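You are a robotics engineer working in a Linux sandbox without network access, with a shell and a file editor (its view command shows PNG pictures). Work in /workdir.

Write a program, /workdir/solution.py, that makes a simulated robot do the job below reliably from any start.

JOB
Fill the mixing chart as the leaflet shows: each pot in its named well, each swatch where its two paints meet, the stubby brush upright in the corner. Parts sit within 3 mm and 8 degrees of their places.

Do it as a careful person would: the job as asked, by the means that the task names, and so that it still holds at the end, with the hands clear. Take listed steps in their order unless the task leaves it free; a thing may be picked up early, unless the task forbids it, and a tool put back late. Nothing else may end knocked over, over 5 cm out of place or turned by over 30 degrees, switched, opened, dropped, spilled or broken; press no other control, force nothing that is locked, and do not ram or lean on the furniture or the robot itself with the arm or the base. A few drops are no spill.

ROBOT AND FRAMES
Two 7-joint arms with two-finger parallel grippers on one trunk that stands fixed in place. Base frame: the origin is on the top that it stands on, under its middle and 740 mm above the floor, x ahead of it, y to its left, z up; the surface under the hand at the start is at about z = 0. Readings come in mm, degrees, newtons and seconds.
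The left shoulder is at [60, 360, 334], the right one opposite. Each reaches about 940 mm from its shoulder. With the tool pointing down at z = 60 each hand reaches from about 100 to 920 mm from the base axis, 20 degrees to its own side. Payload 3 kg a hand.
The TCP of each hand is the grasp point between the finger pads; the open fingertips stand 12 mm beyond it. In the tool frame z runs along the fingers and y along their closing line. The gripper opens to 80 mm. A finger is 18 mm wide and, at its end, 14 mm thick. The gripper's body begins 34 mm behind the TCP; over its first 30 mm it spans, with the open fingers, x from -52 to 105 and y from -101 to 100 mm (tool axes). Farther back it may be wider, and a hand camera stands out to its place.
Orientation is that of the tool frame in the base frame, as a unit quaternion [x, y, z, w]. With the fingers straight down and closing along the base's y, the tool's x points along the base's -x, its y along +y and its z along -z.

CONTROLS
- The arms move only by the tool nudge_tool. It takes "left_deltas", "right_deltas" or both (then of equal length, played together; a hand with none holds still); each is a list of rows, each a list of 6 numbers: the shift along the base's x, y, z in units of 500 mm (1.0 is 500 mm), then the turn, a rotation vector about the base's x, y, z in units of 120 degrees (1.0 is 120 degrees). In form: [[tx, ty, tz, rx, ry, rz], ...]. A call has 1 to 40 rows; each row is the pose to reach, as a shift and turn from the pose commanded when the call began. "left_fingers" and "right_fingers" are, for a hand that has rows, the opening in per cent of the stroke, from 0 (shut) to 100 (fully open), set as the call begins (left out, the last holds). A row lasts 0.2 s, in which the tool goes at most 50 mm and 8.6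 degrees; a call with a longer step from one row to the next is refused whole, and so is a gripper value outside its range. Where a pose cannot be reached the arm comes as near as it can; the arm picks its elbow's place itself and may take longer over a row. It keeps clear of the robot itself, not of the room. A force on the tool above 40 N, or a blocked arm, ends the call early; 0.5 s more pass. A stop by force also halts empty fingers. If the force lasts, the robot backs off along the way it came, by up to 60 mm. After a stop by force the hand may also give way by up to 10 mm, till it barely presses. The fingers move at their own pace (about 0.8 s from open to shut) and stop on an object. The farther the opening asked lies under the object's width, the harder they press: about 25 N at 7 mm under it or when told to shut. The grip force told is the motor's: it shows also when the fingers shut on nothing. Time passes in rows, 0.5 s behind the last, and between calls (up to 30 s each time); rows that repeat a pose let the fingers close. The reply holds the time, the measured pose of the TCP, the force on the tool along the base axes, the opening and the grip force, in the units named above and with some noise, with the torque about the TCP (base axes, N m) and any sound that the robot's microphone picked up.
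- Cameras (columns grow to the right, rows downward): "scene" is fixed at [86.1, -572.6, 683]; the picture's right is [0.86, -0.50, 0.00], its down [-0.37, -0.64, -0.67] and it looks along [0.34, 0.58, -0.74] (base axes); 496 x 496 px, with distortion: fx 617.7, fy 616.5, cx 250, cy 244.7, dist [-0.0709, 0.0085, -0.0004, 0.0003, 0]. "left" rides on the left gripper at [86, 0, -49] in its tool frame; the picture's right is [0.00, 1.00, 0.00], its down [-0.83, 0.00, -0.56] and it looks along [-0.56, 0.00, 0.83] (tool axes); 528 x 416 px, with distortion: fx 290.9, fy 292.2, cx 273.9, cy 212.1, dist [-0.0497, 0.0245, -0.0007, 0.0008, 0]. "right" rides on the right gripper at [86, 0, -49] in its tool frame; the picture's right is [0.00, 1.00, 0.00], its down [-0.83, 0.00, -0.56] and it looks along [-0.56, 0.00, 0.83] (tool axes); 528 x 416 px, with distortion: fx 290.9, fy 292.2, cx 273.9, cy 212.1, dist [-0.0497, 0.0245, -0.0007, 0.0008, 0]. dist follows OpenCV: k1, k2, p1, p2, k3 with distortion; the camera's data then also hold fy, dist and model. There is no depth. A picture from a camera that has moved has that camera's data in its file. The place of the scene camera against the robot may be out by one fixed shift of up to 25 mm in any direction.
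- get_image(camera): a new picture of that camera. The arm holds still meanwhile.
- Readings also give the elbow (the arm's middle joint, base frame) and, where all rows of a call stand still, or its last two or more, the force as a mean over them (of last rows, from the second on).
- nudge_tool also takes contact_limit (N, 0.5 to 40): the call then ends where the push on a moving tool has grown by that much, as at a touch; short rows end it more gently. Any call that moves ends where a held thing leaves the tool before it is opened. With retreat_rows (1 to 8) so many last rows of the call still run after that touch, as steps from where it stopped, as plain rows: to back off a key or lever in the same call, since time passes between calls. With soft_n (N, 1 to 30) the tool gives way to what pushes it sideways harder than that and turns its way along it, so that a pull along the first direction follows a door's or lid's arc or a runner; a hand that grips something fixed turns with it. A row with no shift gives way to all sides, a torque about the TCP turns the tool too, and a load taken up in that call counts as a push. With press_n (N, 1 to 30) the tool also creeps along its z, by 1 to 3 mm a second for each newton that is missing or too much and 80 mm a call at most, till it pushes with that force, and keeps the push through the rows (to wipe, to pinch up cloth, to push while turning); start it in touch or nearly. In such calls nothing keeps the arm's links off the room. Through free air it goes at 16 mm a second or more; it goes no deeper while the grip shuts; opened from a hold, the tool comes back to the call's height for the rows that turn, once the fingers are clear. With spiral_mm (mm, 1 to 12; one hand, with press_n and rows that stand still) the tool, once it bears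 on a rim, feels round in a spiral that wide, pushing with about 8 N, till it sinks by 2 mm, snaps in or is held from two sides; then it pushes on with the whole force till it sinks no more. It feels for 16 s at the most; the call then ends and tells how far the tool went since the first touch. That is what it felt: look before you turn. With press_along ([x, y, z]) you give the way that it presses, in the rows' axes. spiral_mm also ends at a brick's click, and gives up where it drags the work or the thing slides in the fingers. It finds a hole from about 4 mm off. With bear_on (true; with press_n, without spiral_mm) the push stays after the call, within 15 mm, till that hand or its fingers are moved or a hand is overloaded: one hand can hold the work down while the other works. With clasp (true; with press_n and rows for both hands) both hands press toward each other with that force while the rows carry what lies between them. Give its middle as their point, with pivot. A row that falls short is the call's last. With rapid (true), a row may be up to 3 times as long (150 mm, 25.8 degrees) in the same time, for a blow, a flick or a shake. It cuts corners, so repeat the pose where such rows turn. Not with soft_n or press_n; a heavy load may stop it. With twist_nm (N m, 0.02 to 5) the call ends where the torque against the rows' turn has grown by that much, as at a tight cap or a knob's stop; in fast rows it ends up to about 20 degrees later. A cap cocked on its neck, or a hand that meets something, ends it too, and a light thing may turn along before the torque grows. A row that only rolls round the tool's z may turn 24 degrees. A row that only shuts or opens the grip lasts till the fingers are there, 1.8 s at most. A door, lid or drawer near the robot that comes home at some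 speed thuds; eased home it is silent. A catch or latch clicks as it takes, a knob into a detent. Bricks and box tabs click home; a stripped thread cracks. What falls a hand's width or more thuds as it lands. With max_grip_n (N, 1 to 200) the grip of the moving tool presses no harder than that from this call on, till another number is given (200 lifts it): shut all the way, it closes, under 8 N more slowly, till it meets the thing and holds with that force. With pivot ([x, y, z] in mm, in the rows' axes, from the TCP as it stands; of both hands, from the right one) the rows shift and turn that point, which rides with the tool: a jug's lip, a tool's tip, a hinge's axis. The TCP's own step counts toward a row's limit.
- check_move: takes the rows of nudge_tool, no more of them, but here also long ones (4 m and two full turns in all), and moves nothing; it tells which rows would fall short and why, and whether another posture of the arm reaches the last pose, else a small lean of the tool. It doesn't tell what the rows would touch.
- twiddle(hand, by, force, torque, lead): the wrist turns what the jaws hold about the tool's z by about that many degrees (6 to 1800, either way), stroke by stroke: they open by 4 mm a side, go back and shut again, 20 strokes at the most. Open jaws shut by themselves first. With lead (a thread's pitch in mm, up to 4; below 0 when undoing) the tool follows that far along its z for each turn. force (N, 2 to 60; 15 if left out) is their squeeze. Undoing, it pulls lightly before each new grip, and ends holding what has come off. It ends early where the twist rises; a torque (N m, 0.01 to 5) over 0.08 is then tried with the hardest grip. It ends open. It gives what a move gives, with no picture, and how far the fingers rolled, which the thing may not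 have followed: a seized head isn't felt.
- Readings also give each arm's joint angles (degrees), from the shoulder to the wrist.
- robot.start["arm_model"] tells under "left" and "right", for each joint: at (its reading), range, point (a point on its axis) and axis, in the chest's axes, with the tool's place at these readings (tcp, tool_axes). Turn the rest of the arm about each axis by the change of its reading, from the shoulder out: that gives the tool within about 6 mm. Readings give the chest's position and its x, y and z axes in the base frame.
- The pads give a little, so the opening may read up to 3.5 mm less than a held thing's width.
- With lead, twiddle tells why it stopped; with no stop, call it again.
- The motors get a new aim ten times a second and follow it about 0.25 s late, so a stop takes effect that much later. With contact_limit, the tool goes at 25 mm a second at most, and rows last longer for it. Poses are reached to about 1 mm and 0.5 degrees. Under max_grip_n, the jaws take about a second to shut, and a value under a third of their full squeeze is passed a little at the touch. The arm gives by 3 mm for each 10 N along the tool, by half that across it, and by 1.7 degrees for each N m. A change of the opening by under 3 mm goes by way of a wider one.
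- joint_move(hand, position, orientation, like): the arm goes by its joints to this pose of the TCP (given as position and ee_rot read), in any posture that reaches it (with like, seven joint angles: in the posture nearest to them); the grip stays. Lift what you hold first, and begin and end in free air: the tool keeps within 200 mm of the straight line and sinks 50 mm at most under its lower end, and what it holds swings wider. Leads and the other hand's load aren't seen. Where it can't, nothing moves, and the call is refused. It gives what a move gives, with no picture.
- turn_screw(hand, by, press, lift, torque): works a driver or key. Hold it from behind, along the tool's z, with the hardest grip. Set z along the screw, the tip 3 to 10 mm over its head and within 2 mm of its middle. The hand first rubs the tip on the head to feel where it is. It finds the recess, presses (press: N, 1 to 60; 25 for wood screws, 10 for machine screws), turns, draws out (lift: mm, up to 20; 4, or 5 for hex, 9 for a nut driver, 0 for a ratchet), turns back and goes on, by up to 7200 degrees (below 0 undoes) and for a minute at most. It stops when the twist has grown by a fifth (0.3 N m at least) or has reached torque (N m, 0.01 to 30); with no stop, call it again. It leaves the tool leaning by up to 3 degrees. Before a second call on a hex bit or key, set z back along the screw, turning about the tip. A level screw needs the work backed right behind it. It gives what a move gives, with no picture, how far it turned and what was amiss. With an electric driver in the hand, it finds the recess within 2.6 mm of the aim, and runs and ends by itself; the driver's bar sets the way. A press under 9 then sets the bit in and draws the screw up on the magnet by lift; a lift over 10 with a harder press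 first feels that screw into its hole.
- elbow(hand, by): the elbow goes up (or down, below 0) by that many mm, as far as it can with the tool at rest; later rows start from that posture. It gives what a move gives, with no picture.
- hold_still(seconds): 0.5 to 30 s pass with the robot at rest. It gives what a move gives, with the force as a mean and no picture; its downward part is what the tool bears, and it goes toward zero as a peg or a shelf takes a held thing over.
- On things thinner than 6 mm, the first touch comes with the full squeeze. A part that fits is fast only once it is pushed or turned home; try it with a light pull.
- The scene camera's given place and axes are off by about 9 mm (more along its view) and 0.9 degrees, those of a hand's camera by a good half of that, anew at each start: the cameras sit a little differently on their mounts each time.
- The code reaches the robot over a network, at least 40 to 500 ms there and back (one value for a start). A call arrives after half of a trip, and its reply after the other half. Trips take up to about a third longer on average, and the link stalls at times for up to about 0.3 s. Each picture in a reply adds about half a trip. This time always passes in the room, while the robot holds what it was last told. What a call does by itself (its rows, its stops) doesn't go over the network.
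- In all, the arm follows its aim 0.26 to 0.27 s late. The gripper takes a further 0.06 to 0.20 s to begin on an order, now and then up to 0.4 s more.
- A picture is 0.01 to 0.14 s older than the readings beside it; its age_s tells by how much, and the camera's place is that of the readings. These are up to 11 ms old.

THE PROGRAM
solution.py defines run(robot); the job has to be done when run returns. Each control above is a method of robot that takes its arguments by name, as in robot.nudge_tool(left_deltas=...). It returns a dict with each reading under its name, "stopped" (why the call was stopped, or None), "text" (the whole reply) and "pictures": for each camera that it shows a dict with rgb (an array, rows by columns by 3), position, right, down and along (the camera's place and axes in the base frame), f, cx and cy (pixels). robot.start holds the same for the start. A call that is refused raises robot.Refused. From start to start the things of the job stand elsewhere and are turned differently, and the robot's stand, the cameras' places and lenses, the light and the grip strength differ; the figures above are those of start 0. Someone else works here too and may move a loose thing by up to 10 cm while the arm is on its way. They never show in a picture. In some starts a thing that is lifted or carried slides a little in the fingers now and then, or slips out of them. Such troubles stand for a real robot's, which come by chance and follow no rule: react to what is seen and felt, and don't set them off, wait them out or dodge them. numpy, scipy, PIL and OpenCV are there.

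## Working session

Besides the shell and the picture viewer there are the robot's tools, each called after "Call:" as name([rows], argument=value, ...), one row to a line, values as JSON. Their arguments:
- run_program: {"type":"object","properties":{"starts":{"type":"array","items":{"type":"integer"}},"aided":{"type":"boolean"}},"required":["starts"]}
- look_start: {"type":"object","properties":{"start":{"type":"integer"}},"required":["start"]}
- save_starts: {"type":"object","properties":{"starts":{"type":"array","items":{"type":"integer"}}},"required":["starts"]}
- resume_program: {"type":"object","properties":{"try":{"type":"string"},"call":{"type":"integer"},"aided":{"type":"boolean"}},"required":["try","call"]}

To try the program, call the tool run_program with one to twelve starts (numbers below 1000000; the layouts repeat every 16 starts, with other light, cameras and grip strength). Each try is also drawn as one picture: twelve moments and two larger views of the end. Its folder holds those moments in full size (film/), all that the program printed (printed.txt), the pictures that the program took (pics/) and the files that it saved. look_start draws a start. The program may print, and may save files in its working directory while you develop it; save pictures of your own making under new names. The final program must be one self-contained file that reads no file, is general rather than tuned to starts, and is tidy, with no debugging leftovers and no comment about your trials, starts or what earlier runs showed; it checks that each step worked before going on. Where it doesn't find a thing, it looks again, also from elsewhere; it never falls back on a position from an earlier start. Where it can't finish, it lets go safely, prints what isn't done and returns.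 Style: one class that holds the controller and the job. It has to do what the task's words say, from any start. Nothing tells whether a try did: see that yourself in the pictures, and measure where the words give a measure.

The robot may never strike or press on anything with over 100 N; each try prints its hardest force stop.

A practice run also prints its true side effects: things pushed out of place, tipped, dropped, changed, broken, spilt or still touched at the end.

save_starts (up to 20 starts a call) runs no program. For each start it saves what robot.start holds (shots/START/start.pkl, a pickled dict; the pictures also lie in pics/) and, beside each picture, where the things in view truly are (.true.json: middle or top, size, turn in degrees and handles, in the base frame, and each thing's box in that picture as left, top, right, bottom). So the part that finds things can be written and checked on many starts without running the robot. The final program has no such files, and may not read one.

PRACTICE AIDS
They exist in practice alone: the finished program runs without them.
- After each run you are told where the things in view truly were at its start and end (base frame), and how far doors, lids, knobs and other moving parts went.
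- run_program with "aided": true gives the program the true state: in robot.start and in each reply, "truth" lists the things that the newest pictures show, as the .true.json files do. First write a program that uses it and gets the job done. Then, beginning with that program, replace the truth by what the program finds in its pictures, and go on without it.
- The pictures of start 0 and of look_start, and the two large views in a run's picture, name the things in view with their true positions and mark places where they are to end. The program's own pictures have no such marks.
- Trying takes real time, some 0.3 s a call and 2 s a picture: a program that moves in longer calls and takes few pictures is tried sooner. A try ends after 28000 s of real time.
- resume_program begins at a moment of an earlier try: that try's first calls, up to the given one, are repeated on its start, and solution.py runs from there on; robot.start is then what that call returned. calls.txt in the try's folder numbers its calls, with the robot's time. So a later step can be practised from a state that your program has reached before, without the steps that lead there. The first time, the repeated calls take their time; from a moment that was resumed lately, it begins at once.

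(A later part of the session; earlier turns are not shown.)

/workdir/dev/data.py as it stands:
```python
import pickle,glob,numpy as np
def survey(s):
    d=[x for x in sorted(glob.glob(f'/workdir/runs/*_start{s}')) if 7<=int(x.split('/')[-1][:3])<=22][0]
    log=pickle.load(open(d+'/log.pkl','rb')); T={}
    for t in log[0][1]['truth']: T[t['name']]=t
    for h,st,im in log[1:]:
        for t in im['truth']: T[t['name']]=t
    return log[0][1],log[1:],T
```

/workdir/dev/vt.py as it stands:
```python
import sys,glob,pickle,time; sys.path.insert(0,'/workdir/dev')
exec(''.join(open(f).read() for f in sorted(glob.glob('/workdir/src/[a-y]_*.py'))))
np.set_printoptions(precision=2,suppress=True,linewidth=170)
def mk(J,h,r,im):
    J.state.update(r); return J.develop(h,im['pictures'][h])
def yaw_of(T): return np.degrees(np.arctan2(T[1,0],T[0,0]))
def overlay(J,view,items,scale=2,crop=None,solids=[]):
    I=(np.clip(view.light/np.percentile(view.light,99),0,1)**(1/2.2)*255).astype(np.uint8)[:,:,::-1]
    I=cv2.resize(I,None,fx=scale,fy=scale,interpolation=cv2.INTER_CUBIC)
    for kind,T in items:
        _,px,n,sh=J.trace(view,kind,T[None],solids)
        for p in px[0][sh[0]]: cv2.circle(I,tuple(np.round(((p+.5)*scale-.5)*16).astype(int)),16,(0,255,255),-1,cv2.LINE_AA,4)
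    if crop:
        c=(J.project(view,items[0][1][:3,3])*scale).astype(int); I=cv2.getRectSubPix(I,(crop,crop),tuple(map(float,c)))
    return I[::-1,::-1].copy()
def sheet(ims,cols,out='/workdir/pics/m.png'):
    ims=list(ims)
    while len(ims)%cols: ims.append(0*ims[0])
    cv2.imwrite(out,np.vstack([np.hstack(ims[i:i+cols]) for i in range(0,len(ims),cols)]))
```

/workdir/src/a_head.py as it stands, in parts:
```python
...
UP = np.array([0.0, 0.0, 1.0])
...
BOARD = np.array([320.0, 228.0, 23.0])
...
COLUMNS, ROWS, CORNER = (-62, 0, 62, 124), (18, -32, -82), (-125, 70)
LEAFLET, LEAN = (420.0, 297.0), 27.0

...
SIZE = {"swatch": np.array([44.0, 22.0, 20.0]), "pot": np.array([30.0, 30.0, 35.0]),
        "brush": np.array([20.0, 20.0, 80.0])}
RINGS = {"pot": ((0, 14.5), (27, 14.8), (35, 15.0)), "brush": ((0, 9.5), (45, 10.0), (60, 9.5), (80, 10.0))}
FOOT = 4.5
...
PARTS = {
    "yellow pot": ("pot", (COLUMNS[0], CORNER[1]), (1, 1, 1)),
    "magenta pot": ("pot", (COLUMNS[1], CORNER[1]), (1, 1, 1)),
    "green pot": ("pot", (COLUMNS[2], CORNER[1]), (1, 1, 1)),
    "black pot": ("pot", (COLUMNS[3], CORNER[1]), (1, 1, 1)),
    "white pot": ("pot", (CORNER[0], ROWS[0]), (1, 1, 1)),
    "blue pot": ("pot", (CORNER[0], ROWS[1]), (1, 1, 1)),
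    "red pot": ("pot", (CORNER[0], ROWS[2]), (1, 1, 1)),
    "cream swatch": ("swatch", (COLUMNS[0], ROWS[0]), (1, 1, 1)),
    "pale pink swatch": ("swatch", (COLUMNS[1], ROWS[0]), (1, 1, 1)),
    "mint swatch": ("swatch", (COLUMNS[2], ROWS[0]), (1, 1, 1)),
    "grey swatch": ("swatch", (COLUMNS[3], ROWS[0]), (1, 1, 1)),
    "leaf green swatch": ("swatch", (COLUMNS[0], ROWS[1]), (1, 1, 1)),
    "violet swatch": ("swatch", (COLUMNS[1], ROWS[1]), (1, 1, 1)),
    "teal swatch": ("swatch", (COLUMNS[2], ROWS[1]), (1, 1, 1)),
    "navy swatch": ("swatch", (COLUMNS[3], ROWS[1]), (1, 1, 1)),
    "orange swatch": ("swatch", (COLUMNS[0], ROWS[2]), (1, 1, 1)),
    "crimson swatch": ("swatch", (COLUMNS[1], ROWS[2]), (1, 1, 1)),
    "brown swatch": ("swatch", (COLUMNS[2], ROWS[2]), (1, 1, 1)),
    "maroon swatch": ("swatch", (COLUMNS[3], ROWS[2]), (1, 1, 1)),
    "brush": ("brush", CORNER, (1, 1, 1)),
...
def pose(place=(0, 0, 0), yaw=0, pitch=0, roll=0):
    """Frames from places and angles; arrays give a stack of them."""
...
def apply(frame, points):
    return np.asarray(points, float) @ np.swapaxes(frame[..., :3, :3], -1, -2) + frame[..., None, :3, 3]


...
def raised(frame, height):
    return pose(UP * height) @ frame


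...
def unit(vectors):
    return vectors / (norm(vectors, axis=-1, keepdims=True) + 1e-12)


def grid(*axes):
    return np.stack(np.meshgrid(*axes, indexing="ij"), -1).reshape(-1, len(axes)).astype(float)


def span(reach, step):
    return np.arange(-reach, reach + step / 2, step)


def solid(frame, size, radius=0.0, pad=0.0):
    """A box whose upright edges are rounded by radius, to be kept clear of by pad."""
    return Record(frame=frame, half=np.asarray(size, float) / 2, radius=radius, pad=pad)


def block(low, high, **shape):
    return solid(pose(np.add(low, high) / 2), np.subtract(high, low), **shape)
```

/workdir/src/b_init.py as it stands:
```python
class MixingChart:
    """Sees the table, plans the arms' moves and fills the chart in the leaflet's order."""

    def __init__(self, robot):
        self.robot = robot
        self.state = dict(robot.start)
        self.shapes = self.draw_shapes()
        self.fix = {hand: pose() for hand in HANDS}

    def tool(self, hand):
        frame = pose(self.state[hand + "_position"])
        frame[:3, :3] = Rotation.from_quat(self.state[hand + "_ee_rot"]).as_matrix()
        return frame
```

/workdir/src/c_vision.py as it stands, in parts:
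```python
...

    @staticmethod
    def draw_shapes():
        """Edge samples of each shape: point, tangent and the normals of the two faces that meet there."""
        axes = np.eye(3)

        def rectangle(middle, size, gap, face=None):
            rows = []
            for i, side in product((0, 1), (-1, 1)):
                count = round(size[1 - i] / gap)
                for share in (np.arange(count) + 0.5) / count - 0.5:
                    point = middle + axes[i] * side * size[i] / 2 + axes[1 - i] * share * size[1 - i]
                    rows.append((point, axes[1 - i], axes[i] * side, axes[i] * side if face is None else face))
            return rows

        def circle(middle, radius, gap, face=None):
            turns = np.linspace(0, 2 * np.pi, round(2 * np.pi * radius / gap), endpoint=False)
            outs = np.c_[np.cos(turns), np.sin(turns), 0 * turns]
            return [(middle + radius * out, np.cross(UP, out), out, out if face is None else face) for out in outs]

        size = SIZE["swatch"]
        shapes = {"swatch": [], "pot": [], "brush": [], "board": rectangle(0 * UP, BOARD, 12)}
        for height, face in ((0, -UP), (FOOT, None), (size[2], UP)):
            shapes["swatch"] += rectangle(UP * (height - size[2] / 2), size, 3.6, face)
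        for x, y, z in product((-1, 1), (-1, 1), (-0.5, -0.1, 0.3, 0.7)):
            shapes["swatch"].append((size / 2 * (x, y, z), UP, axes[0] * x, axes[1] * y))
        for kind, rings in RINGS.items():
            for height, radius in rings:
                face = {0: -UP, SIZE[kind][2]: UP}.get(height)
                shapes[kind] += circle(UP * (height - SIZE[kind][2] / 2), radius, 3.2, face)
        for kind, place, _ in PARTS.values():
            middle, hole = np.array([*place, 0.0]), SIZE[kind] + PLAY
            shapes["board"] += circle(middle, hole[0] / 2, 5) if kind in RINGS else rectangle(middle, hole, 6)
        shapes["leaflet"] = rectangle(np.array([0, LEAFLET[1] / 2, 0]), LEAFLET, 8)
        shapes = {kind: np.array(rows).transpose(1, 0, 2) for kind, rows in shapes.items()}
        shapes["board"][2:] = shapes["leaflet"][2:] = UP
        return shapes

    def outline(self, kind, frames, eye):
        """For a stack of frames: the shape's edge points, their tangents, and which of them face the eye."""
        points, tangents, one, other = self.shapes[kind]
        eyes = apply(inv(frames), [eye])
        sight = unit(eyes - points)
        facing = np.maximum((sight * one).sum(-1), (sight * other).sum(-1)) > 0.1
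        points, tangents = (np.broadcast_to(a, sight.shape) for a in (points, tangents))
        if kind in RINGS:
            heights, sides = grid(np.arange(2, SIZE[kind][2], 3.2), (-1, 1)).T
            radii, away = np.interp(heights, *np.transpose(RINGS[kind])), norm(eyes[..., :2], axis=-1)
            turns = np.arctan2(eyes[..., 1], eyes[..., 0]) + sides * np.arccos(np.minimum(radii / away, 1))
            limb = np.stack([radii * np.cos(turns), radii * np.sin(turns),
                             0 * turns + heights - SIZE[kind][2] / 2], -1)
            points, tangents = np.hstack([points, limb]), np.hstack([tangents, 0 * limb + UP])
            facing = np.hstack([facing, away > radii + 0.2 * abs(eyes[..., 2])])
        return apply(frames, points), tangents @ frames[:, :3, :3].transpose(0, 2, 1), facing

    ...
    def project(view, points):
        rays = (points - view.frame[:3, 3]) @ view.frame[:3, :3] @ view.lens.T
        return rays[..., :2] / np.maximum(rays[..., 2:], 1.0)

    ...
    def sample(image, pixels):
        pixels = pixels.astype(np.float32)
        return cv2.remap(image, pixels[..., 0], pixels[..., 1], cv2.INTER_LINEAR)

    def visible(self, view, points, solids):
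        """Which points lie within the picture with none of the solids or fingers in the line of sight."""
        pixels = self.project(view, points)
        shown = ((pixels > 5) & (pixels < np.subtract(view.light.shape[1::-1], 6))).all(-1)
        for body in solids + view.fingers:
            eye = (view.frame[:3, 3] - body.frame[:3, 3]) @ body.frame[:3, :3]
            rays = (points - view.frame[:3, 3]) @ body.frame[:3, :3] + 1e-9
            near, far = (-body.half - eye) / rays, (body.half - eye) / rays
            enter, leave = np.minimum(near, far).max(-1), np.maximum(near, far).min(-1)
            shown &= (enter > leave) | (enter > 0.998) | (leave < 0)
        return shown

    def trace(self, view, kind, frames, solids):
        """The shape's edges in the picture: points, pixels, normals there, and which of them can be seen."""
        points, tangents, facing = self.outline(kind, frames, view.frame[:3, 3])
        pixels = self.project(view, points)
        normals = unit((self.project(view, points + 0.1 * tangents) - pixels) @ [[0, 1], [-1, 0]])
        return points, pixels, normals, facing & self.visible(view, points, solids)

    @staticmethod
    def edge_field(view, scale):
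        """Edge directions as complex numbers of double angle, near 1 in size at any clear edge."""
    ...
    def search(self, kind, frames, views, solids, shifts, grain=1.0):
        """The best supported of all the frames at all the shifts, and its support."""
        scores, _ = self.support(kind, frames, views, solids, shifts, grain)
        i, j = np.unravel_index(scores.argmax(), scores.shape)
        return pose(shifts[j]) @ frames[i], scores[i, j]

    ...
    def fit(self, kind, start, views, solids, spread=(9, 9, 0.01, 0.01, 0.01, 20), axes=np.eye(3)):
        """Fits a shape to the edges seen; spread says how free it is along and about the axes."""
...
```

```bash
cd /workdir/src; python3 - <<'EOF'
import re
s=open('a_head.py').read()
ref={"yellow pot":(4.4,2.35,0.01),"magenta pot":(3.6,0.1,1.15),"green pot":(0.01,0.92,0.26),"black pot":(0.02,0.02,0.02),"white pot":(3.9,3.8,3.6),"blue pot":(0.01,0.48,2.9),"red pot":(3.8,0.06,0.01),
"cream swatch":(3.7,2.95,1.25),"pale pink swatch":(3.75,1.75,2.35),"mint swatch":(1.07,2.6,1.67),"grey swatch":(0.95,0.96,1.03),"leaf green swatch":(0.24,1.4,0.03),"violet swatch":(0.63,0.12,1.62),"teal swatch":(0.01,1.16,1.3),"navy swatch":(0.02,0.1,0.6),"orange swatch":(3.8,0.8,0.02),"crimson swatch":(2.9,0.03,0.25),"brown swatch":(1.07,0.36,0.02),"maroon swatch":(0.52,0.01,0.04),"brush":(2.4,1.15,0.08)}
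for n,c in ref.items():
    s=re.sub(r'("%s": .*)\(1, 1, 1\)'%n,lambda m:m.group(1)+str(c),s)
s=s.replace('''    "brush": ("brush", CORNER, (2.4, 1.15, 0.08)),
}
''','''    "brush": ("brush", CORNER, (2.4, 1.15, 0.08)),
}
PAINT, WOOD, LID, STEEL, BRISTLE = (np.nan,) * 3, (1.7, 0.95, 0.3), (3.3, 3.2, 2.9), (1.1, 1.1, 1.1), (2.2, 1.45, 0.45)
''')
s=s.replace('''RINGS = {"pot": ((0, 14.5), (27, 14.8), (35, 15.0)), "brush": ((0, 9.5), (45, 10.0), (60, 9.5), (80, 10.0))}''','''RINGS = {"pot": ((1, 14.0), (27, 14.5), (35, 15.0)), "brush": ((1, 9.3), (45, 9.6), (60, 9.0), (80, 9.2))}''')
open('a_head.py','w').write(s)
s=open('c_vision.py').read()
s=s.replace('''            for height, radius in rings:
                face = {0: -UP, SIZE[kind][2]: UP}.get(height)
''','''            for (height, radius), face in zip(rings, [-UP] + [None] * (len(rings) - 2) + [UP]):
''')
s=s.replace('''        shapes = {kind: np.array(rows)''','''        shapes["wall"] = [(axes[0] * x, axes[0], UP, UP) for x in span(400, 10)]
        shapes = {kind: np.array(rows)''')
s=s.replace('''    def outline(''','''    @staticmethod
    def draw_skins():
        """Surface samples of each part: point, normal and colour."""
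        size, skins = SIZE["swatch"], {"swatch": [], "pot": [], "brush": []}
        for x, y in grid((-0.3, 0, 0.3), (-0.25, 0, 0.25)):
            for kind, top, bottom in (("swatch", PAINT, WOOD), ("pot", PAINT, PAINT), ("brush", BRISTLE, PAINT)):
                skins[kind] += [(SIZE[kind] * (x, y, 0.5), UP, top), (SIZE[kind] * (x, y, -0.5), -UP, bottom)]
        for out, share in product(pose(yaw=np.arange(4) * 90)[:, :3, 0], (-0.3, 0, 0.3)):
            for height, colour in ((FOOT / 2, WOOD), (10, PAINT), (16, PAINT)):
                point = size * (out / 2 + np.cross(UP, out) * share - UP / 2) + UP * height
                skins["swatch"].append((point, out, colour))
        bands = {"pot": {6: PAINT, 13: PAINT, 21: PAINT, 31: LID},
                 "brush": {8: PAINT, 22: PAINT, 37: PAINT, 52: STEEL, 66: BRISTLE, 74: BRISTLE}}
        for kind, out in product(bands, pose(yaw=np.arange(12) * 30)[:, :3, 0]):
            for height, colour in bands[kind].items():
                skins[kind].append((SIZE[kind] * (out * 0.48 - UP / 2) + UP * height, out, colour))
        return {kind: np.array(rows).transpose(1, 0, 2) for kind, rows in skins.items()}

    def outline(''')
open('c_vision.py','w').write(s)
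EOF
cat > d_world.py <<'EOF'
    # ---- What stands where ----

    def fixtures(self):
        """The room and the robot's own stand, with the leaflet and the board once they are found."""
        solids = [block((-2000, -2000, -100), (2000, 2000, 0)),
                  block((self.walls[0], -2000, 0), (3000, 2000, 2000), pad=15),
                  block((-2000, self.walls[1], 0), (2000, 3000, 2000), pad=15),
                  block((-50, -50, 0), (50, 50, 90), radius=50, pad=4),
                  block((-100, -28, 85), (74, 28, 132), pad=4),
                  solid(pose((-55, 0, 475), pitch=-9), (36, 36, 720), radius=18, pad=10)]
        for y in self.bases:
            solids += [block((-154, y - 96, 0), (74, y + 96, 28), radius=60, pad=2),
                       block((-140, y - 76, 0), (125, y + 76, 140), radius=70, pad=2)]
        if self.leaflet is not None:
            solids.append(solid(self.leaflet @ pose((0, LEAFLET[1] / 2, -75)), (*LEAFLET, 150), pad=6))
        if self.board is not None:
            solids.append(solid(raised(self.board, -BOARD[2] / 2), BOARD))
        return solids

    def solids(self, but=None):
        """The fixtures and all parts except one."""
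        return self.fixtures() + [solid(thing.frame, SIZE[thing.kind], SIZE[thing.kind][0] / 2 * (thing.kind in RINGS),
                                        pad=1.5) for thing in self.things if thing is not but]

    def over_board(self, points, border=0.0):
        local = apply(inv(self.board), points)
        return (abs(local[..., :2]) < BOARD[:2] / 2 + border).all(-1)

    def table_points(self, gap):
        points = grid(np.arange(30, self.walls[0] - 10, gap), np.arange(self.walls[1] - 20, -700, -gap), 0)
        return points[points[:, 1] > self.table_edge]

    def colour_costs(self, kind, frames, views, solids):
        """How ill each name's colours suit each frame, whatever the shade and the sheen; 0 is a perfect match."""
        names = [name for name in PARTS if PARTS[name][0] == kind]
        points, normals, colours = self.skins[kind]
        colours = np.where(np.isnan(colours), np.array([PARTS[name][2] for name in names])[:, None], colours)
        shade, sheen = grid(span(2.5, 0.5), (0, 0.04, 0.1, 0.2, 0.35)).T
        total, count = np.zeros((len(names), len(frames))), np.full(len(frames), 1e-6)
        for view in views:
            table = self.table_points(25)
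            table = table[self.visible(view, table + UP, solids)]
            table = table[np.argsort(norm(table - frames[0, :3, 3], axis=1))[:80]]
            if len(table) < 10:
                continue
            grey = np.median(self.sample(view.light, self.project(view, table[None]))[0], 0)
            for i, frame in enumerate(frames):
                spots, outs = apply(frame, points), normals @ frame[:3, :3].T
                facing = (unit(view.frame[:3, 3] - spots) * outs).sum(1)
                use = (facing > 0.3) & self.visible(view, spots, solids)
                if use.any():
                    seen = self.sample(view.light, self.project(view, spots[None, use]))[0] / grey
                    level = np.maximum(outs[use, 2:], 0)
                    gain = (0.4 + 0.6 * level) * np.exp(shade * (0.4 - 0.25 * level))
                    expected = colours[:, use, None] * gain[..., None] + sheen[:, None]
                    misfit = (np.log((expected + 0.1) / (seen[:, None] + 0.1)) ** 2).sum(-1) / 0.15 ** 2
                    total[:, i] += np.log1p((misfit + 0.5 * shade ** 2 + 3 * sheen).min(-1)) @ facing[use]
                    count[i] += facing[use].sum()
        return dict(zip(names, (total + 9e-6) / count))

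    @staticmethod
    def rests():
        """The ways a part can rest on a level face, as far as its outline tells them apart."""
        return [("swatch", pose(UP * 10, np.arange(0, 180, 10))), ("pot", pose([UP * 17.5])),
                ("brush", pose([UP * 40])), ("swatch", pose(UP * 22, np.arange(0, 180, 15), 90)),
                ("pot", pose(UP * 15, np.arange(0, 180, 12), 90)), ("brush", pose(UP * 10, np.arange(0, 180, 6), 90))]

    def identify(self, kind, frame, views, solids):
        """Fits a part near a frame, tells by its colours which way up it is, and rates how sure the find is."""
        frame, _ = self.fit(kind, frame, views, solids)
        flips = np.arange(4) * 90 if kind == "swatch" else np.array([0, 180])
        frames = frame @ pose(roll=flips)
        frames[:, 2, 3] += (abs(frames[:, 2, :3]) - abs(frame[2, :3])) @ SIZE[kind] / 2
        costs = self.colour_costs(kind, frames, views, solids)
        best = np.argmin(np.min(list(costs.values()), 0) + 0.25 * (frames[:, 2, 2] < 0.9))
        frame, support = self.fit(kind, frames[best], views, solids)
        costs = {name: cost[best] for name, cost in costs.items()}
        merit = support - 0.15 * min(costs.values()) - 0.1 * (frame[2, 2] < 0.9)
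        return Record(kind=kind, frame=frame, costs=costs, merit=merit, name=None, placed=False, support=support)

    def views_of(self, point, views, solids, count):
        probes = point + grid((-12, 12), (-12, 12), 0)
        shown = [self.visible(view, probes, solids).mean() for view in views]
        order = np.argsort([norm(view.frame[:3, 3] - point) * (2 - share) for view, share in zip(views, shown)])
        return [views[i] for i in order if shown[i] > 0][:count]

    def scan(self, views, tiles):
        """Looks for parts on the table within the given tiles; adds those that are not yet known."""
        solids, shifts, finds = self.fixtures(), grid(span(18, 3), span(18, 3), 0), []
        for tile in tiles:
            seen = self.views_of(tile + UP * 20, views, solids, 2)
            probes = tile + shifts + UP * 15
            energy = [norm(self.sample(self.edge_field(view, 1), self.project(view, probes[None]))[0], axis=1)
                      @ self.visible(view, probes, solids) for view in seen]
            if not seen or np.mean(energy) < 0.06 * len(probes):
                continue
            for kind, frames in self.rests():
                frame, support = self.search(kind, pose(tile) @ frames, seen, solids, shifts, grain=1.7)
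                if support > 0.36 and not self.over_board(frame[:3, 3], 5):
                    finds.append((support, kind, frame))
        finds = [self.identify(kind, frame, self.views_of(frame[:3, 3], views, solids, 3), solids)
                 for support, kind, frame in finds
                 if not any(other > support + 0.2 and norm((rival - frame)[:2, 3]) < 30 for other, _, rival in finds)]
        for thing in sorted(finds, key=lambda find: -find.merit):
            core = apply(thing.frame, self.skins[thing.kind][0] * 0.5)
            if thing.merit > 0.1 and self.distance(core, self.solids()).min() > 0:
                self.things.append(thing)
        self.name_things()

    def name_things(self):
        """Gives each open name to the part that suits it best, no two to the same."""
        loose = [thing for thing in self.things if not thing.placed]
        names = [name for name in PARTS if not any(thing.placed and thing.name == name for thing in self.things)]
        costs = np.array([[min(thing.costs.get(name, 9) - 2 * thing.support, 1.5) for name in names] for thing in loose])
        for thing in loose:
            thing.name = None
        for i, j in zip(*linear_sum_assignment(costs.reshape(len(loose), len(names)))):
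            loose[i].name = names[j] if costs[i, j] < 1.5 else None

    @staticmethod
    def distance(points, solids):
        """From each point to the nearest of the solids, less its pad."""
        nearest = np.full(points.shape[:-1], np.inf)
        for body in solids:
            local = abs((points - body.frame[:3, 3]) @ body.frame[:3, :3]) - body.half
            x, y, z = local[..., 0] + body.radius, local[..., 1] + body.radius, local[..., 2]
            flat = np.hypot(np.maximum(x, 0), np.maximum(y, 0)) + np.minimum(np.maximum(x, y), 0) - body.radius
            gap = np.hypot(np.maximum(flat, 0), np.maximum(z, 0)) + np.minimum(np.maximum(flat, z), 0)
            nearest = np.minimum(nearest, gap - body.pad)
        return nearest

    def spot_leaflet(self, views):
        """The leaflet's frame, sought behind the board, or None."""
        u, v, yaw = grid(span(160, 10), np.arange(120, 300, 6), span(12, 3)).T
        frames = raised(self.board, -BOARD[2]) @ pose(np.c_[u, v, 0 * u], yaw, 0, 90 - LEAN)
        frame, _ = self.search("leaflet", frames, views, [], np.zeros((1, 3)), grain=6)
        for _ in range(2):
            frame, support = self.fit("leaflet", frame, views, [], (20, 20, 2, 2, 2, 5))
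        self.dbg = support
        return frame if support > 0.45 else None

    def spot_line(self, views, frames):
        """The first of the frames at which a long straight edge runs along the table, or None."""
        solids = self.fixtures()[3:]
        support = self.support("wall", frames, views, solids, grain=3)[0][:, 0]
        self.dbg = support
        found = np.flatnonzero(support > max(0.2, 0.6 * support.max()))
        return frames[found[0], :3, 3] if len(found) else None

EOF
python3 - <<'EOF'
s=open('/workdir/src/b_init.py').read()
s=s.replace('''        self.shapes = self.draw_shapes()
''','''        self.shapes, self.skins = self.draw_shapes(), self.draw_skins()
        self.bases = (360, -360)
        self.board = self.leaflet = None
        self.walls, self.table_edge = [680.0, 540.0], -700.0
        self.things = []
''')
open('/workdir/src/b_init.py','w').write(s)
EOF
cat > /tmp/t4.py <<'EOF'
exec(open('/workdir/dev/vt.py').read())
from data import survey
cal=pickle.load(open('/workdir/dev/cal.pkl','rb')); ims=[]; room={}
for s in range(16):
    st,log,T=survey(s); J=MixingChart(Record(start=st)); J.board,J.fix=cal[s]; V=[mk(J,*e) for e in log]
    t=time.time()
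    J.leaflet=L=J.spot_leaflet([V[6],V[17]]); q=J.dbg
    o=[]
    for fr,vs in ((pose(grid(np.arange(600,1000,3),J.board[1,3],0),90),[V[0],V[1]]),(pose(grid(400,np.arange(J.board[1,3]+250,1100,3),0)),[V[0],V[17]]),(pose(grid(400,np.arange(J.board[1,3]-250,-1000,-3),0)),[V[1]])):
        o.append((J.spot_line(vs,fr)-J.board[:3,3],round(J.dbg.max(),2)))
    print(s,'%.2f'%q,None if L is None else (L[:3,3],round(yaw_of(L),1),round(np.degrees(np.arcsin(L[2,2])),1)),o[0][0][0].round(),o[0][1],o[1][0][1].round(),o[1][1],o[2][0][1].round(),o[2][1],'%.1f'%(time.time()-t))
    if L is not None: ims.append(cv2.resize(overlay(J,V[6],[('leaflet',L)],1),None,fx=.9,fy=.9))
    room[s]=(L,[o[0][0][0]+J.board[0,3],o[1][0][1]+J.board[1,3]],o[2][0][1]+J.board[1,3])
sheet(ims,4); pickle.dump(room,open('/workdir/dev/room.pkl','wb'))
EOF
python3 /tmp/t4.py
```

```text
0 0.56 (array([544.88, 199.93,  -2.76]), np.float64(-90.8), np.float64(26.4)) 381.0 0.85 610.0 0.62 -607.0 0.73 17.9
1 0.63 (array([529.4 , 219.47,  -4.39]), np.float64(-96.4), np.float64(25.7)) 380.0 0.82 610.0 0.64 -607.0 0.72 12.2
2 0.53 (array([549.77, 118.83,  -2.16]), np.float64(-90.3), np.float64(25.7)) 378.0 0.85 607.0 0.77 -604.0 0.74 9.4
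3 0.62 (array([502.16,  64.62,   0.24]), np.float64(-89.8), np.float64(27.2)) 383.0 0.85 619.0 0.69 -607.0 0.66 9.2
4 0.80 (array([526.71, 186.44,   5.24]), np.float64(-93.9), np.float64(29.8)) 376.0 0.86 616.0 0.65 -604.0 0.72 7.7
5 0.61 (array([559.12,  70.68,  -0.15]), np.float64(-89.8), np.float64(30.4)) 383.0 0.85 613.0 0.7 -607.0 0.74 6.8
6 0.80 (array([543.48,  95.22,   5.95]), np.float64(-92.2), np.float64(29.7)) 379.0 0.85 607.0 0.77 -607.0 0.73 7.4
7 0.80 (array([542.42, 169.52,   4.53]), np.float64(-90.0), np.float64(29.6)) 380.0 0.86 613.0 0.66 -607.0 0.72 7.9
8 0.81 (array([544.08,  18.7 ,   4.22]), np.float64(-89.1), np.float64(29.5)) 382.0 0.85 607.0 0.8 -604.0 0.74 8.6
9 0.71 (array([556.85, 170.01,   5.61]), np.float64(-90.8), np.float64(28.2)) 373.0 0.86 613.0 0.64 -607.0 0.73 8.9
10 0.83 (array([545.64, 169.96,   6.74]), np.float64(-90.0), np.float64(28.8)) 382.0 0.86 610.0 0.66 -607.0 0.72 9.5
11 0.78 (array([544.26, 181.61,   5.86]), np.float64(-90.9), np.float64(29.9)) 387.0 0.85 616.0 0.58 -607.0 0.72 10.0
12 0.80 (array([531.61, -15.92,   5.08]), np.float64(-90.3), np.float64(29.6)) 375.0 0.86 619.0 0.76 -607.0 0.75 12.5
13 0.77 (array([532.76, -18.57,   5.73]), np.float64(-90.2), np.float64(29.9)) 382.0 0.85 607.0 0.81 -607.0 0.73 9.8
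14 0.80 (array([551.48, 171.04,   4.74]), np.float64(-89.7), np.float64(30.0)) 373.0 0.85 613.0 0.66 -607.0 0.72 10.6
15 0.81 (array([543.22, 108.21,   5.69]), np.float64(-89.3), np.float64(29.8)) 378.0 0.84 613.0 0.69 -604.0 0.72 9.6
```

View /workdir/pics/m.png

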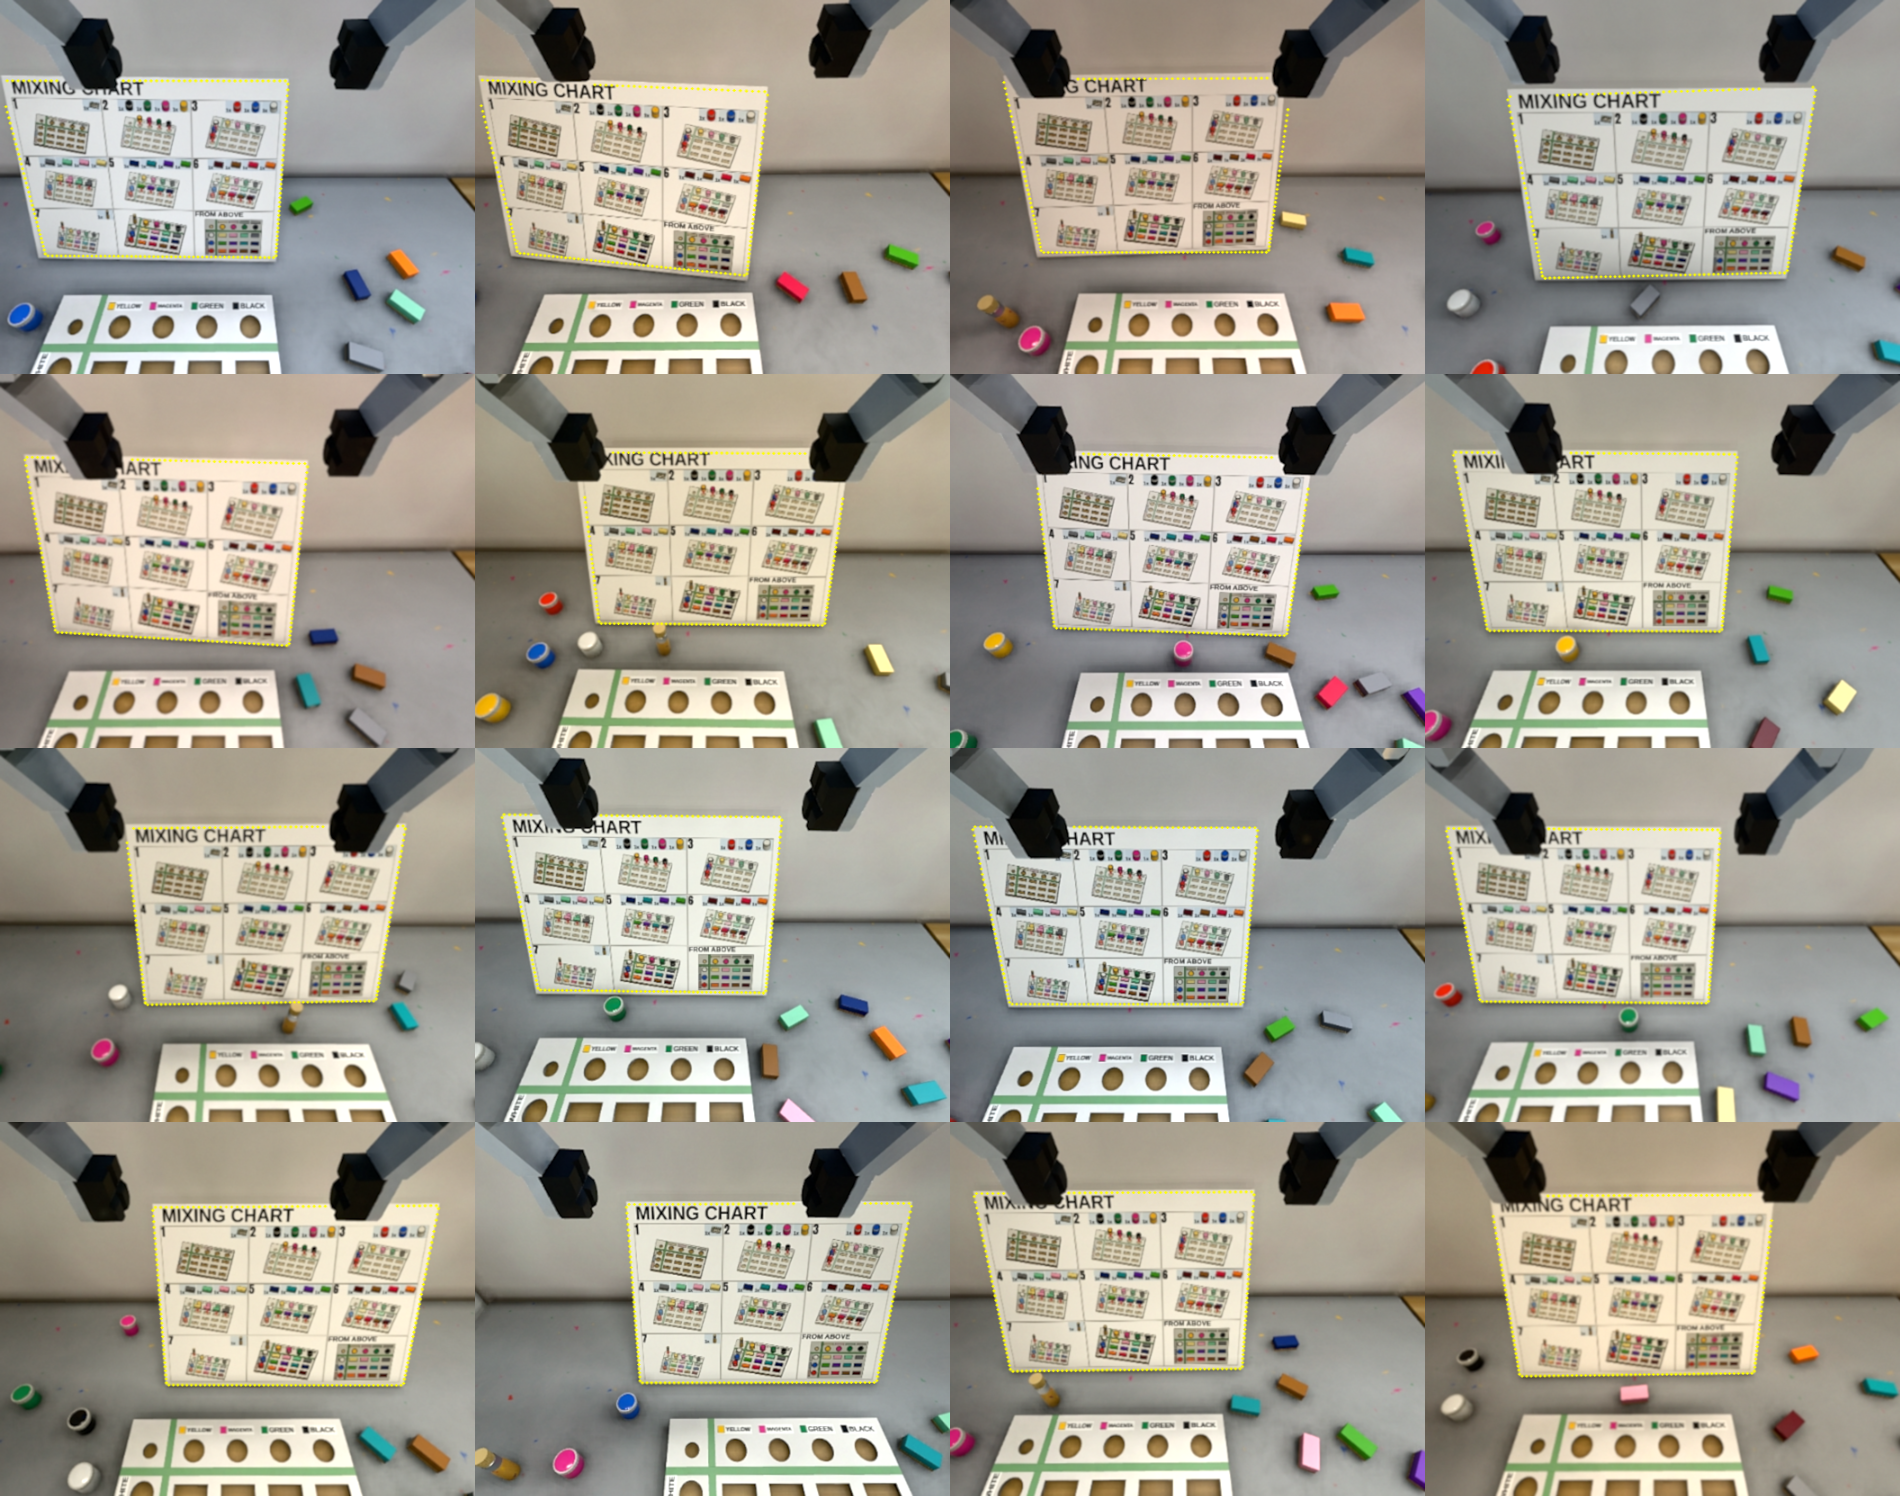

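```bash
cd /workdir/src; python3 - <<'EOF'
s=open('a_head.py').read()
s=s.replace("(420.0, 297.0), 27.0","(420.0, 297.0), 30.0")
open('a_head.py','w').write(s)
s=open('d_world.py').read()
s=s.replace('''grid(span(160, 10), np.arange(120, 300, 6), span(12, 3)).T
        frames = raised(self.board, -BOARD[2]) @''','''grid(span(168, 12), np.arange(120, 300, 9), span(12, 4)).T
        frames = raised(self.board, 5 - BOARD[2]) @''')
s=s.replace('''grain=6)
        for _ in range(2):
            frame, support = self.fit("leaflet", frame, views, [], (20, 20, 2, 2, 2, 5))
''','''grain=7)
        frames = pose(frame[:3, 3], span(3, 1)) @ pose(-frame[:3, 3]) @ frame
        frame, _ = self.search("leaflet", frames, views, [], grid(span(14, 2), span(14, 2), 0), grain=3)
        frame, support = self.fit("leaflet", frame, views, [], (9, 9, 1, 1, 1, 3))
''')
open('d_world.py','w').write(s)
EOF
python3 /tmp/t4.py | cut -c1-120
cat > /tmp/t5.py <<'EOF'
exec(open('/workdir/dev/vt.py').read())
from data import survey
cal=pickle.load(open('/workdir/dev/cal.pkl','rb')); room=pickle.load(open('/workdir/dev/room.pkl','rb'))
cv2.setNumThreads(1)
for s in map(int,sys.argv[1:]):
    st,log,T=survey(s); J=MixingChart(Record(start=st)); J.board,J.fix=cal[s]; V=[mk(J,*e) for e in log]
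    J.leaflet,J.walls,J.table_edge=room[s]
    t=time.time(); tiles=J.table_points(36); tiles=tiles[~J.over_board(tiles,-10)]
    J.scan([V[i] for i in (0,1,2,3,4,5,6,10,11,12,13)],tiles)
    print(s,len(J.things),'%.1f s'%(time.time()-t),'missing',[n for n in PARTS if n not in [x.name for x in J.things]])
    for x in J.things:
        tr=T.get((x.name or '').replace(' pot',' sample pot')); e=norm(x.frame[:2,3]-tr['centre'][:2]) if tr else -1
        c=sorted(x.costs.values())+[9]
        if e>2.5 or x.name is None or x.merit<.4 or x.frame[2,2]<.9 or c[1]-x.costs[x.name]<.5: print('    ',x.name,x.kind,x.frame[:3,3],x.frame[:3,2],'err %.1f sup %.2f merit %.2f cost %.2f %.2f'%(e,x.support,x.merit,c[0],c[1]))
EOF
export OMP_NUM_THREADS=1 OPENBLAS_NUM_THREADS=1; (python3 /tmp/t5.py 0 1 2 3 4 5 6 7 > /tmp/o1 2>&1 & python3 /tmp/t5.py 8 9 10 11 12 13 14 15 > /tmp/o2 2>&1; wait); cat /tmp/o1 /tmp/o2
```

```text
0 0.73 (array([538.74, 202.59,   6.26]), np.float64(-91.0), np.float64(28.8)) 381.0 0.85 610.0 0.62 -607.0 0.73 4.9
1 0.78 (array([524.57, 219.85,   5.45]), np.float64(-96.9), np.float64(29.6)) 380.0 0.82 610.0 0.64 -607.0 0.72 4.3
2 0.82 (array([543.82, 117.31,   5.6 ]), np.float64(-87.9), np.float64(29.8)) 378.0 0.85 607.0 0.77 -604.0 0.74 3.8
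3 0.78 (array([492.41,  70.24,   6.6 ]), np.float64(-90.0), np.float64(29.7)) 383.0 0.85 619.0 0.69 -607.0 0.66 4.1
4 0.80 (array([526.41, 186.4 ,   5.9 ]), np.float64(-93.9), np.float64(29.9)) 376.0 0.86 616.0 0.65 -604.0 0.72 3.7
5 0.79 (array([563.49,  72.25,   5.68]), np.float64(-90.7), np.float64(30.0)) 383.0 0.85 613.0 0.7 -607.0 0.74 4.0
6 0.80 (array([543.4 ,  95.32,   6.44]), np.float64(-92.2), np.float64(29.8)) 379.0 0.85 607.0 0.77 -607.0 0.73 3.7
7 0.81 (array([542.05, 169.35,   5.36]), np.float64(-90.0), np.float64(29.8)) 380.0 0.86 613.0 0.66 -607.0 0.72 4.4
8 0.80 (array([543.42,  19.49,   6.21]), np.float64(-89.2), np.float64(29.9)) 382.0 0.85 607.0 0.8 -604.0 0.74 3.6
9 0.79 (array([550.57, 169.89,   5.46]), np.float64(-90.3), np.float64(29.9)) 376.0 0.86 613.0 0.64 -607.0 0.73 3.6
10 0.80 (array([540.47, 170.11,   5.37]), np.float64(-89.9), np.float64(29.9)) 382.0 0.86 610.0 0.66 -607.0 0.72 3.8
11 0.83 (array([545.11, 182.52,   8.55]), np.float64(-91.6), np.float64(29.5)) 387.0 0.85 616.0 0.58 -607.0 0.72 3.7
12 0.80 (array([532.79, -13.5 ,   8.53]), np.float64(-91.1), np.float64(30.1)) 375.0 0.86 619.0 0.76 -607.0 0.75 3.8
13 0.71 (array([536.36, -18.73,   7.42]), np.float64(-90.1), np.float64(29.2)) 382.0 0.85 607.0 0.81 -607.0 0.73 3.4
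14 0.80 (array([551.55, 170.99,   4.71]), np.float64(-89.7), np.float64(30.0)) 373.0 0.85 613.0 0.66 -607.0 0.72 3.9
15 0.81 (array([543.23, 108.22,   5.63]), np.float64(-89.2), np.float64(29.8)) 378.0 0.84 613.0 0.69 -604.0 0.72 3.3
Traceback (most recent call last):
  File "/tmp/t5.py", line 9, in <module>
    J.scan([V[i] for i in (0,1,2,3,4,5,6,10,11,12,13)],tiles)
    ~~~~~~^^^^^^^^^^^^^^^^^^^^^^^^^^^^^^^^^^^^^^^^^^^^^^^^^^^
  File "<string>", line 452, in scan
  File "<string>", line 421, in identify
  File "<string>", line 319, in fit
ValueError: not enough values to unpack (expected 4, got 0)
Traceback (most recent call last):
  File "/tmp/t5.py", line 9, in <module>
    J.scan([V[i] for i in (0,1,2,3,4,5,6,10,11,12,13)],tiles)
    ~~~~~~^^^^^^^^^^^^^^^^^^^^^^^^^^^^^^^^^^^^^^^^^^^^^^^^^^^
  File "<string>", line 452, in scan
  File "<string>", line 421, in identify
  File "<string>", line 319, in fit
ValueError: not enough values to unpack (expected 4, got 0)
```

```bash
cd /workdir/src; python3 - <<'EOF'
s=open('d_world.py').read()
s=s.replace('''        finds = [self.identify(kind, frame, self.views_of(frame[:3, 3], views, solids, 3), solids)
                 for support, kind, frame in finds
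                 if not any(other > support + 0.2 and norm((rival - frame)[:2, 3]) < 30 for other, _, rival in finds)]
''','''        finds = [self.identify(kind, frame, seen, solids) for support, kind, frame, seen in finds
                 if not any(rival[0] > support + 0.2 and norm((rival[2] - frame)[:2, 3]) < 30 for rival in finds)]
''')
s=s.replace("finds.append((support, kind, frame))","finds.append((support, kind, frame, seen))")
s=s.replace("views, solids, 2)\n            probes","views, solids, 3)\n            probes")
s=s.replace("pose(tile) @ frames, seen, solids","pose(tile) @ frames, seen[:2], solids")
open('d_world.py','w').write(s)
EOF
export OMP_NUM_THREADS=1 OPENBLAS_NUM_THREADS=1; (python3 /tmp/t5.py 0 1 2 3 4 5 6 7 > /tmp/o1 2>&1 & python3 /tmp/t5.py 8 9 10 11 12 13 14 15 > /tmp/o2 2>&1; wait); cat /tmp/o1 /tmp/o2
```

```text
0 21 70.9 s missing []
     None pot [ 69.65 274.94  17.5 ] [ 0. -0.  1.] err -1.0 sup 0.41 merit 0.12 cost 1.96 4.00
1 21 72.5 s missing []
     None pot [ 70.85 276.51  17.5 ] [-0. -0.  1.] err -1.0 sup 0.44 merit 0.14 cost 1.97 4.00
2 20 75.6 s missing []
3 19 59.6 s missing ['grey swatch']
     black pot pot [298.77 353.53  17.5 ] [ 0. -0.  1.] err 1.8 sup 0.63 merit 0.36 cost 1.79 3.95
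4 20 69.8 s missing []
5 21 71.4 s missing []
     brush brush [507.08 151.67  40.  ] [0. 0. 1.] err -1.0 sup 0.51 merit 0.30 cost 1.43 9.00
     None pot [ 71.19 276.34  17.5 ] [-0. -0.  1.] err -1.0 sup 0.43 merit 0.15 cost 1.88 4.12
6 21 60.0 s missing []
     None pot [ 69.13 275.61  17.5 ] [-0. -0.  1.] err -1.0 sup 0.44 merit 0.16 cost 1.85 4.00
7 19 74.1 s missing ['brush']
8 20 74.7 s missing []
     green pot pot [425.13 436.13  17.5 ] [0. 0. 1.] err 3.0 sup 0.78 merit 0.54 cost 1.66 4.34
     brush brush [498.5  -23.83  40.  ] [0. 0. 1.] err -1.0 sup 0.57 merit 0.39 cost 1.22 9.00
     black pot pot [270.91 348.73  17.5 ] [-0. -0.  1.] err 3.1 sup 0.65 merit 0.37 cost 1.82 4.13
     white pot pot [551.1  266.53  17.5 ] [-0.  0.  1.] err 4.9 sup 0.47 merit 0.28 cost 1.31 4.03
9 20 70.1 s missing []
     green pot pot [513.82 223.64  17.5 ] [-0. -0.  1.] err 2.6 sup 0.72 merit 0.53 cost 1.28 3.64
10 20 70.4 s missing []
     green pot pot [463.44 498.75  17.5 ] [-0.  0.  1.] err 2.6 sup 0.82 merit 0.62 cost 1.32 4.21
11 20 61.0 s missing []
12 20 79.0 s missing []
13 21 65.7 s missing []
     None swatch [ 226.38 -649.72   10.  ] [-0. -0. -1.] err -1.0 sup 0.44 merit 0.14 cost 1.34 1.50
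14 20 63.4 s missing []
15 22 79.3 s missing []
     None pot [ 69.02 444.57  17.5 ] [-0. -0.  1.] err -1.0 sup 0.45 merit 0.20 cost 1.68 3.45
     None pot [ 69.75 275.33  17.5 ] [-0. -0.  1.] err -1.0 sup 0.40 merit 0.10 cost 2.00 4.07
```

```bash
cd /workdir/src; python3 - <<'EOF'
s=open('c_vision.py').read()
i=s.index('    def visible('); j=s.index('    def trace(')
s=s[:i]+'''    def visible(self, view, points, solids):
        """Which points lie within the picture with none of the solids or fingers in the line of sight."""
        flat, bodies, eye = points.reshape(-1, 3), solids + view.fingers, view.frame[:3, 3]
        frames, halves = np.array([body.frame for body in bodies]), np.array([body.half for body in bodies])
        eyes = ((eye - frames[:, None, :3, 3]) @ frames[:, :3, :3])[:, 0]

        def hidden(targets, which, slack):
            rays = frames[which, :3, :3].transpose(0, 2, 1) @ (targets - eye).T + 1e-9
            middle, half = -eyes[which, :, None] / rays, (halves[which, :, None] + slack) / abs(rays)
            enter, leave = (middle - half).max(1), (middle + half).min(1)
            return (enter < leave) & (enter < 0.998) & (leave > 0)

        centre = flat.mean(0, keepdims=True)
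        near = hidden(centre, slice(None), norm(flat - centre, axis=1).max() + 1)[:, 0]
        (u, v), (height, width) = self.project(view, flat).T, view.light.shape[:2]
        shown = (u > 5) & (u < width - 6) & (v > 5) & (v < height - 6) & ~hidden(flat, near, 0).any(0)
        return shown.reshape(points.shape[:-1])

'''+s[j:]
open('c_vision.py','w').write(s)
EOF
export OMP_NUM_THREADS=1 OPENBLAS_NUM_THREADS=1; python3 -m cProfile -s tottime /tmp/t5.py 3 | head -30
cat > /tmp/t6.py <<'EOF'
exec(open('/workdir/dev/vt.py').read())
from data import survey
cal=pickle.load(open('/workdir/dev/cal.pkl','rb')); room=pickle.load(open('/workdir/dev/room.pkl','rb'))
ims=[]
for s,kind,F in ((3,'swatch',pose((462,88,10),np.arange(0,180,5))),(7,'brush',pose((190,385,10),np.arange(0,180,3),90))):
    st,log,T=survey(s); J=MixingChart(Record(start=st)); J.board,J.fix=cal[s]; V=[mk(J,*e) for e in log]
    J.leaflet,J.walls,J.table_edge=room[s]; sol=J.fixtures()
    vs=J.views_of(F[0,:3,3]+UP*10,[V[i] for i in (0,1,2,3,4,5,6,10,11,12,13)],sol,3)
    f,q=J.search(kind,F,vs[:2],sol,grid(span(24,3),span(24,3),0),1.7)
    x=J.identify(kind,f,vs,sol); print(q,x)
    ims+=[overlay(J,v,[(kind,x.frame)],5,500,sol) for v in vs]
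sheet(ims,3)
EOF
python3 /tmp/t6.py
```

```text
3 19 47.8 s missing ['grey swatch']
     black pot pot [298.77 353.53  17.5 ] [ 0. -0.  1.] err 1.8 sup 0.63 merit 0.36 cost 1.79 3.95
         4309730 function calls (4293449 primitive calls) in 50.242 seconds

   Ordered by: internal time

   ncalls  tottime  percall  cumtime  percall filename:lineno(function)
     2302   15.122    0.007   36.743    0.016 <string>:264(support)
    56315    9.975    0.000    9.975    0.000 {remap}
   202303    2.769    0.000    2.769    0.000 {method 'reduce' of 'numpy.ufunc' objects}
    31106    2.343    0.000    3.111    0.000 <string>:235(hidden)
    40848    2.250    0.000    2.250    0.000 <string>:219(project)
    15553    1.435    0.000    7.197    0.000 <string>:229(visible)
     7130    1.325    0.000    5.106    0.001 <string>:188(outline)
    77445    1.064    0.000    1.064    0.000 {method 'astype' of 'numpy.ndarray' objects}
     7092    0.726    0.000    1.508    0.000 <string>:57(pose)
    53595    0.690    0.000    1.692    0.000 _linalg.py:2623(norm)
     2676    0.559    0.000    3.402    0.001 <string>:286(match_edges)
    15260    0.537    0.000    0.679    0.000 <string>:66(apply)
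    27641    0.523    0.000    0.700    0.000 _stride_tricks_impl.py:340(_broadcast_to)
   112431    0.424    0.000    0.424    0.000 {built-in method numpy.array}
    20242    0.415    0.000    0.458    0.000 shape_base.py:380(stack)
    29322    0.402    0.000    1.104    0.000 _methods.py:117(_mean)
       98    0.371    0.004    1.248    0.013 <string>:390(colour_costs)
     7130    0.354    0.000   11.501    0.002 <string>:247(trace)
     7316    0.325    0.000    0.567    0.000 _linalg.py:557(inv)
    14976    0.312    0.000    1.060    0.000 <string>:92(unit)
    56297    0.309    0.000   11.110    0.000 <string>:224(sample)
    95/92    0.309    0.003    0.316    0.003 {built-in method _imp.create_dynamic}
      973    0.247    0.000    0.247    0.000 {method 'read' of '_io.BufferedReader' objects}
0.5629274305399885 namespace(kind='swatch', frame=array([[ -0.62,  -0.78,  -0.  , 453.19],
       [  0.78,  -0.62,   0.  ,  93.35],
       [ -0.  ,   0.  ,   1.  ,  10.  ],
       [  0.  ,   0.  ,   0.  ,   1.  ]]), costs={'cream swatch': np.float64(4.483485583202938), 'pale pink swatch': np.float64(4.3600717775851505), 'mint swatch': np.float64(3.6101811256698704), 'grey swatch': np.float64(1.2098529076116356), 'leaf green swatch': np.float64(3.6546118741758193), 'violet swatch': np.float64(3.4551672706888485), 'teal swatch': np.float64(3.6319975571879906), 'navy swatch': np.float64(3.080145515929593), 'orange swatch': np.float64(4.546793305768892), 'crimson swatch': np.float64(4.310585739069539), 'brown swatch': np.float64(3.4262407931716727), 'maroon swatch': np.float64(3.3650291689218097)}, merit=np.float64(0.3538105305398832), name=None, placed=False, support=0.5352884666816285)
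0.505279879005002 namespace(kind='brush', frame=array([[ -0.  ,  -0.25,   0.97, 190.45],
       [ -0.  ,   0.97,   0.25, 392.06],
       [ -1.  ,   0.  ,  -0.  ,  10.  ],
       [  0.  ,   0.  ,   0.  ,   1.  ]]), costs={'brush': np.float64(1.4527447158901068)}, merit=np.float64(0.22803292092063068), name=None, placed=False, support=0.5459446283041467)
```

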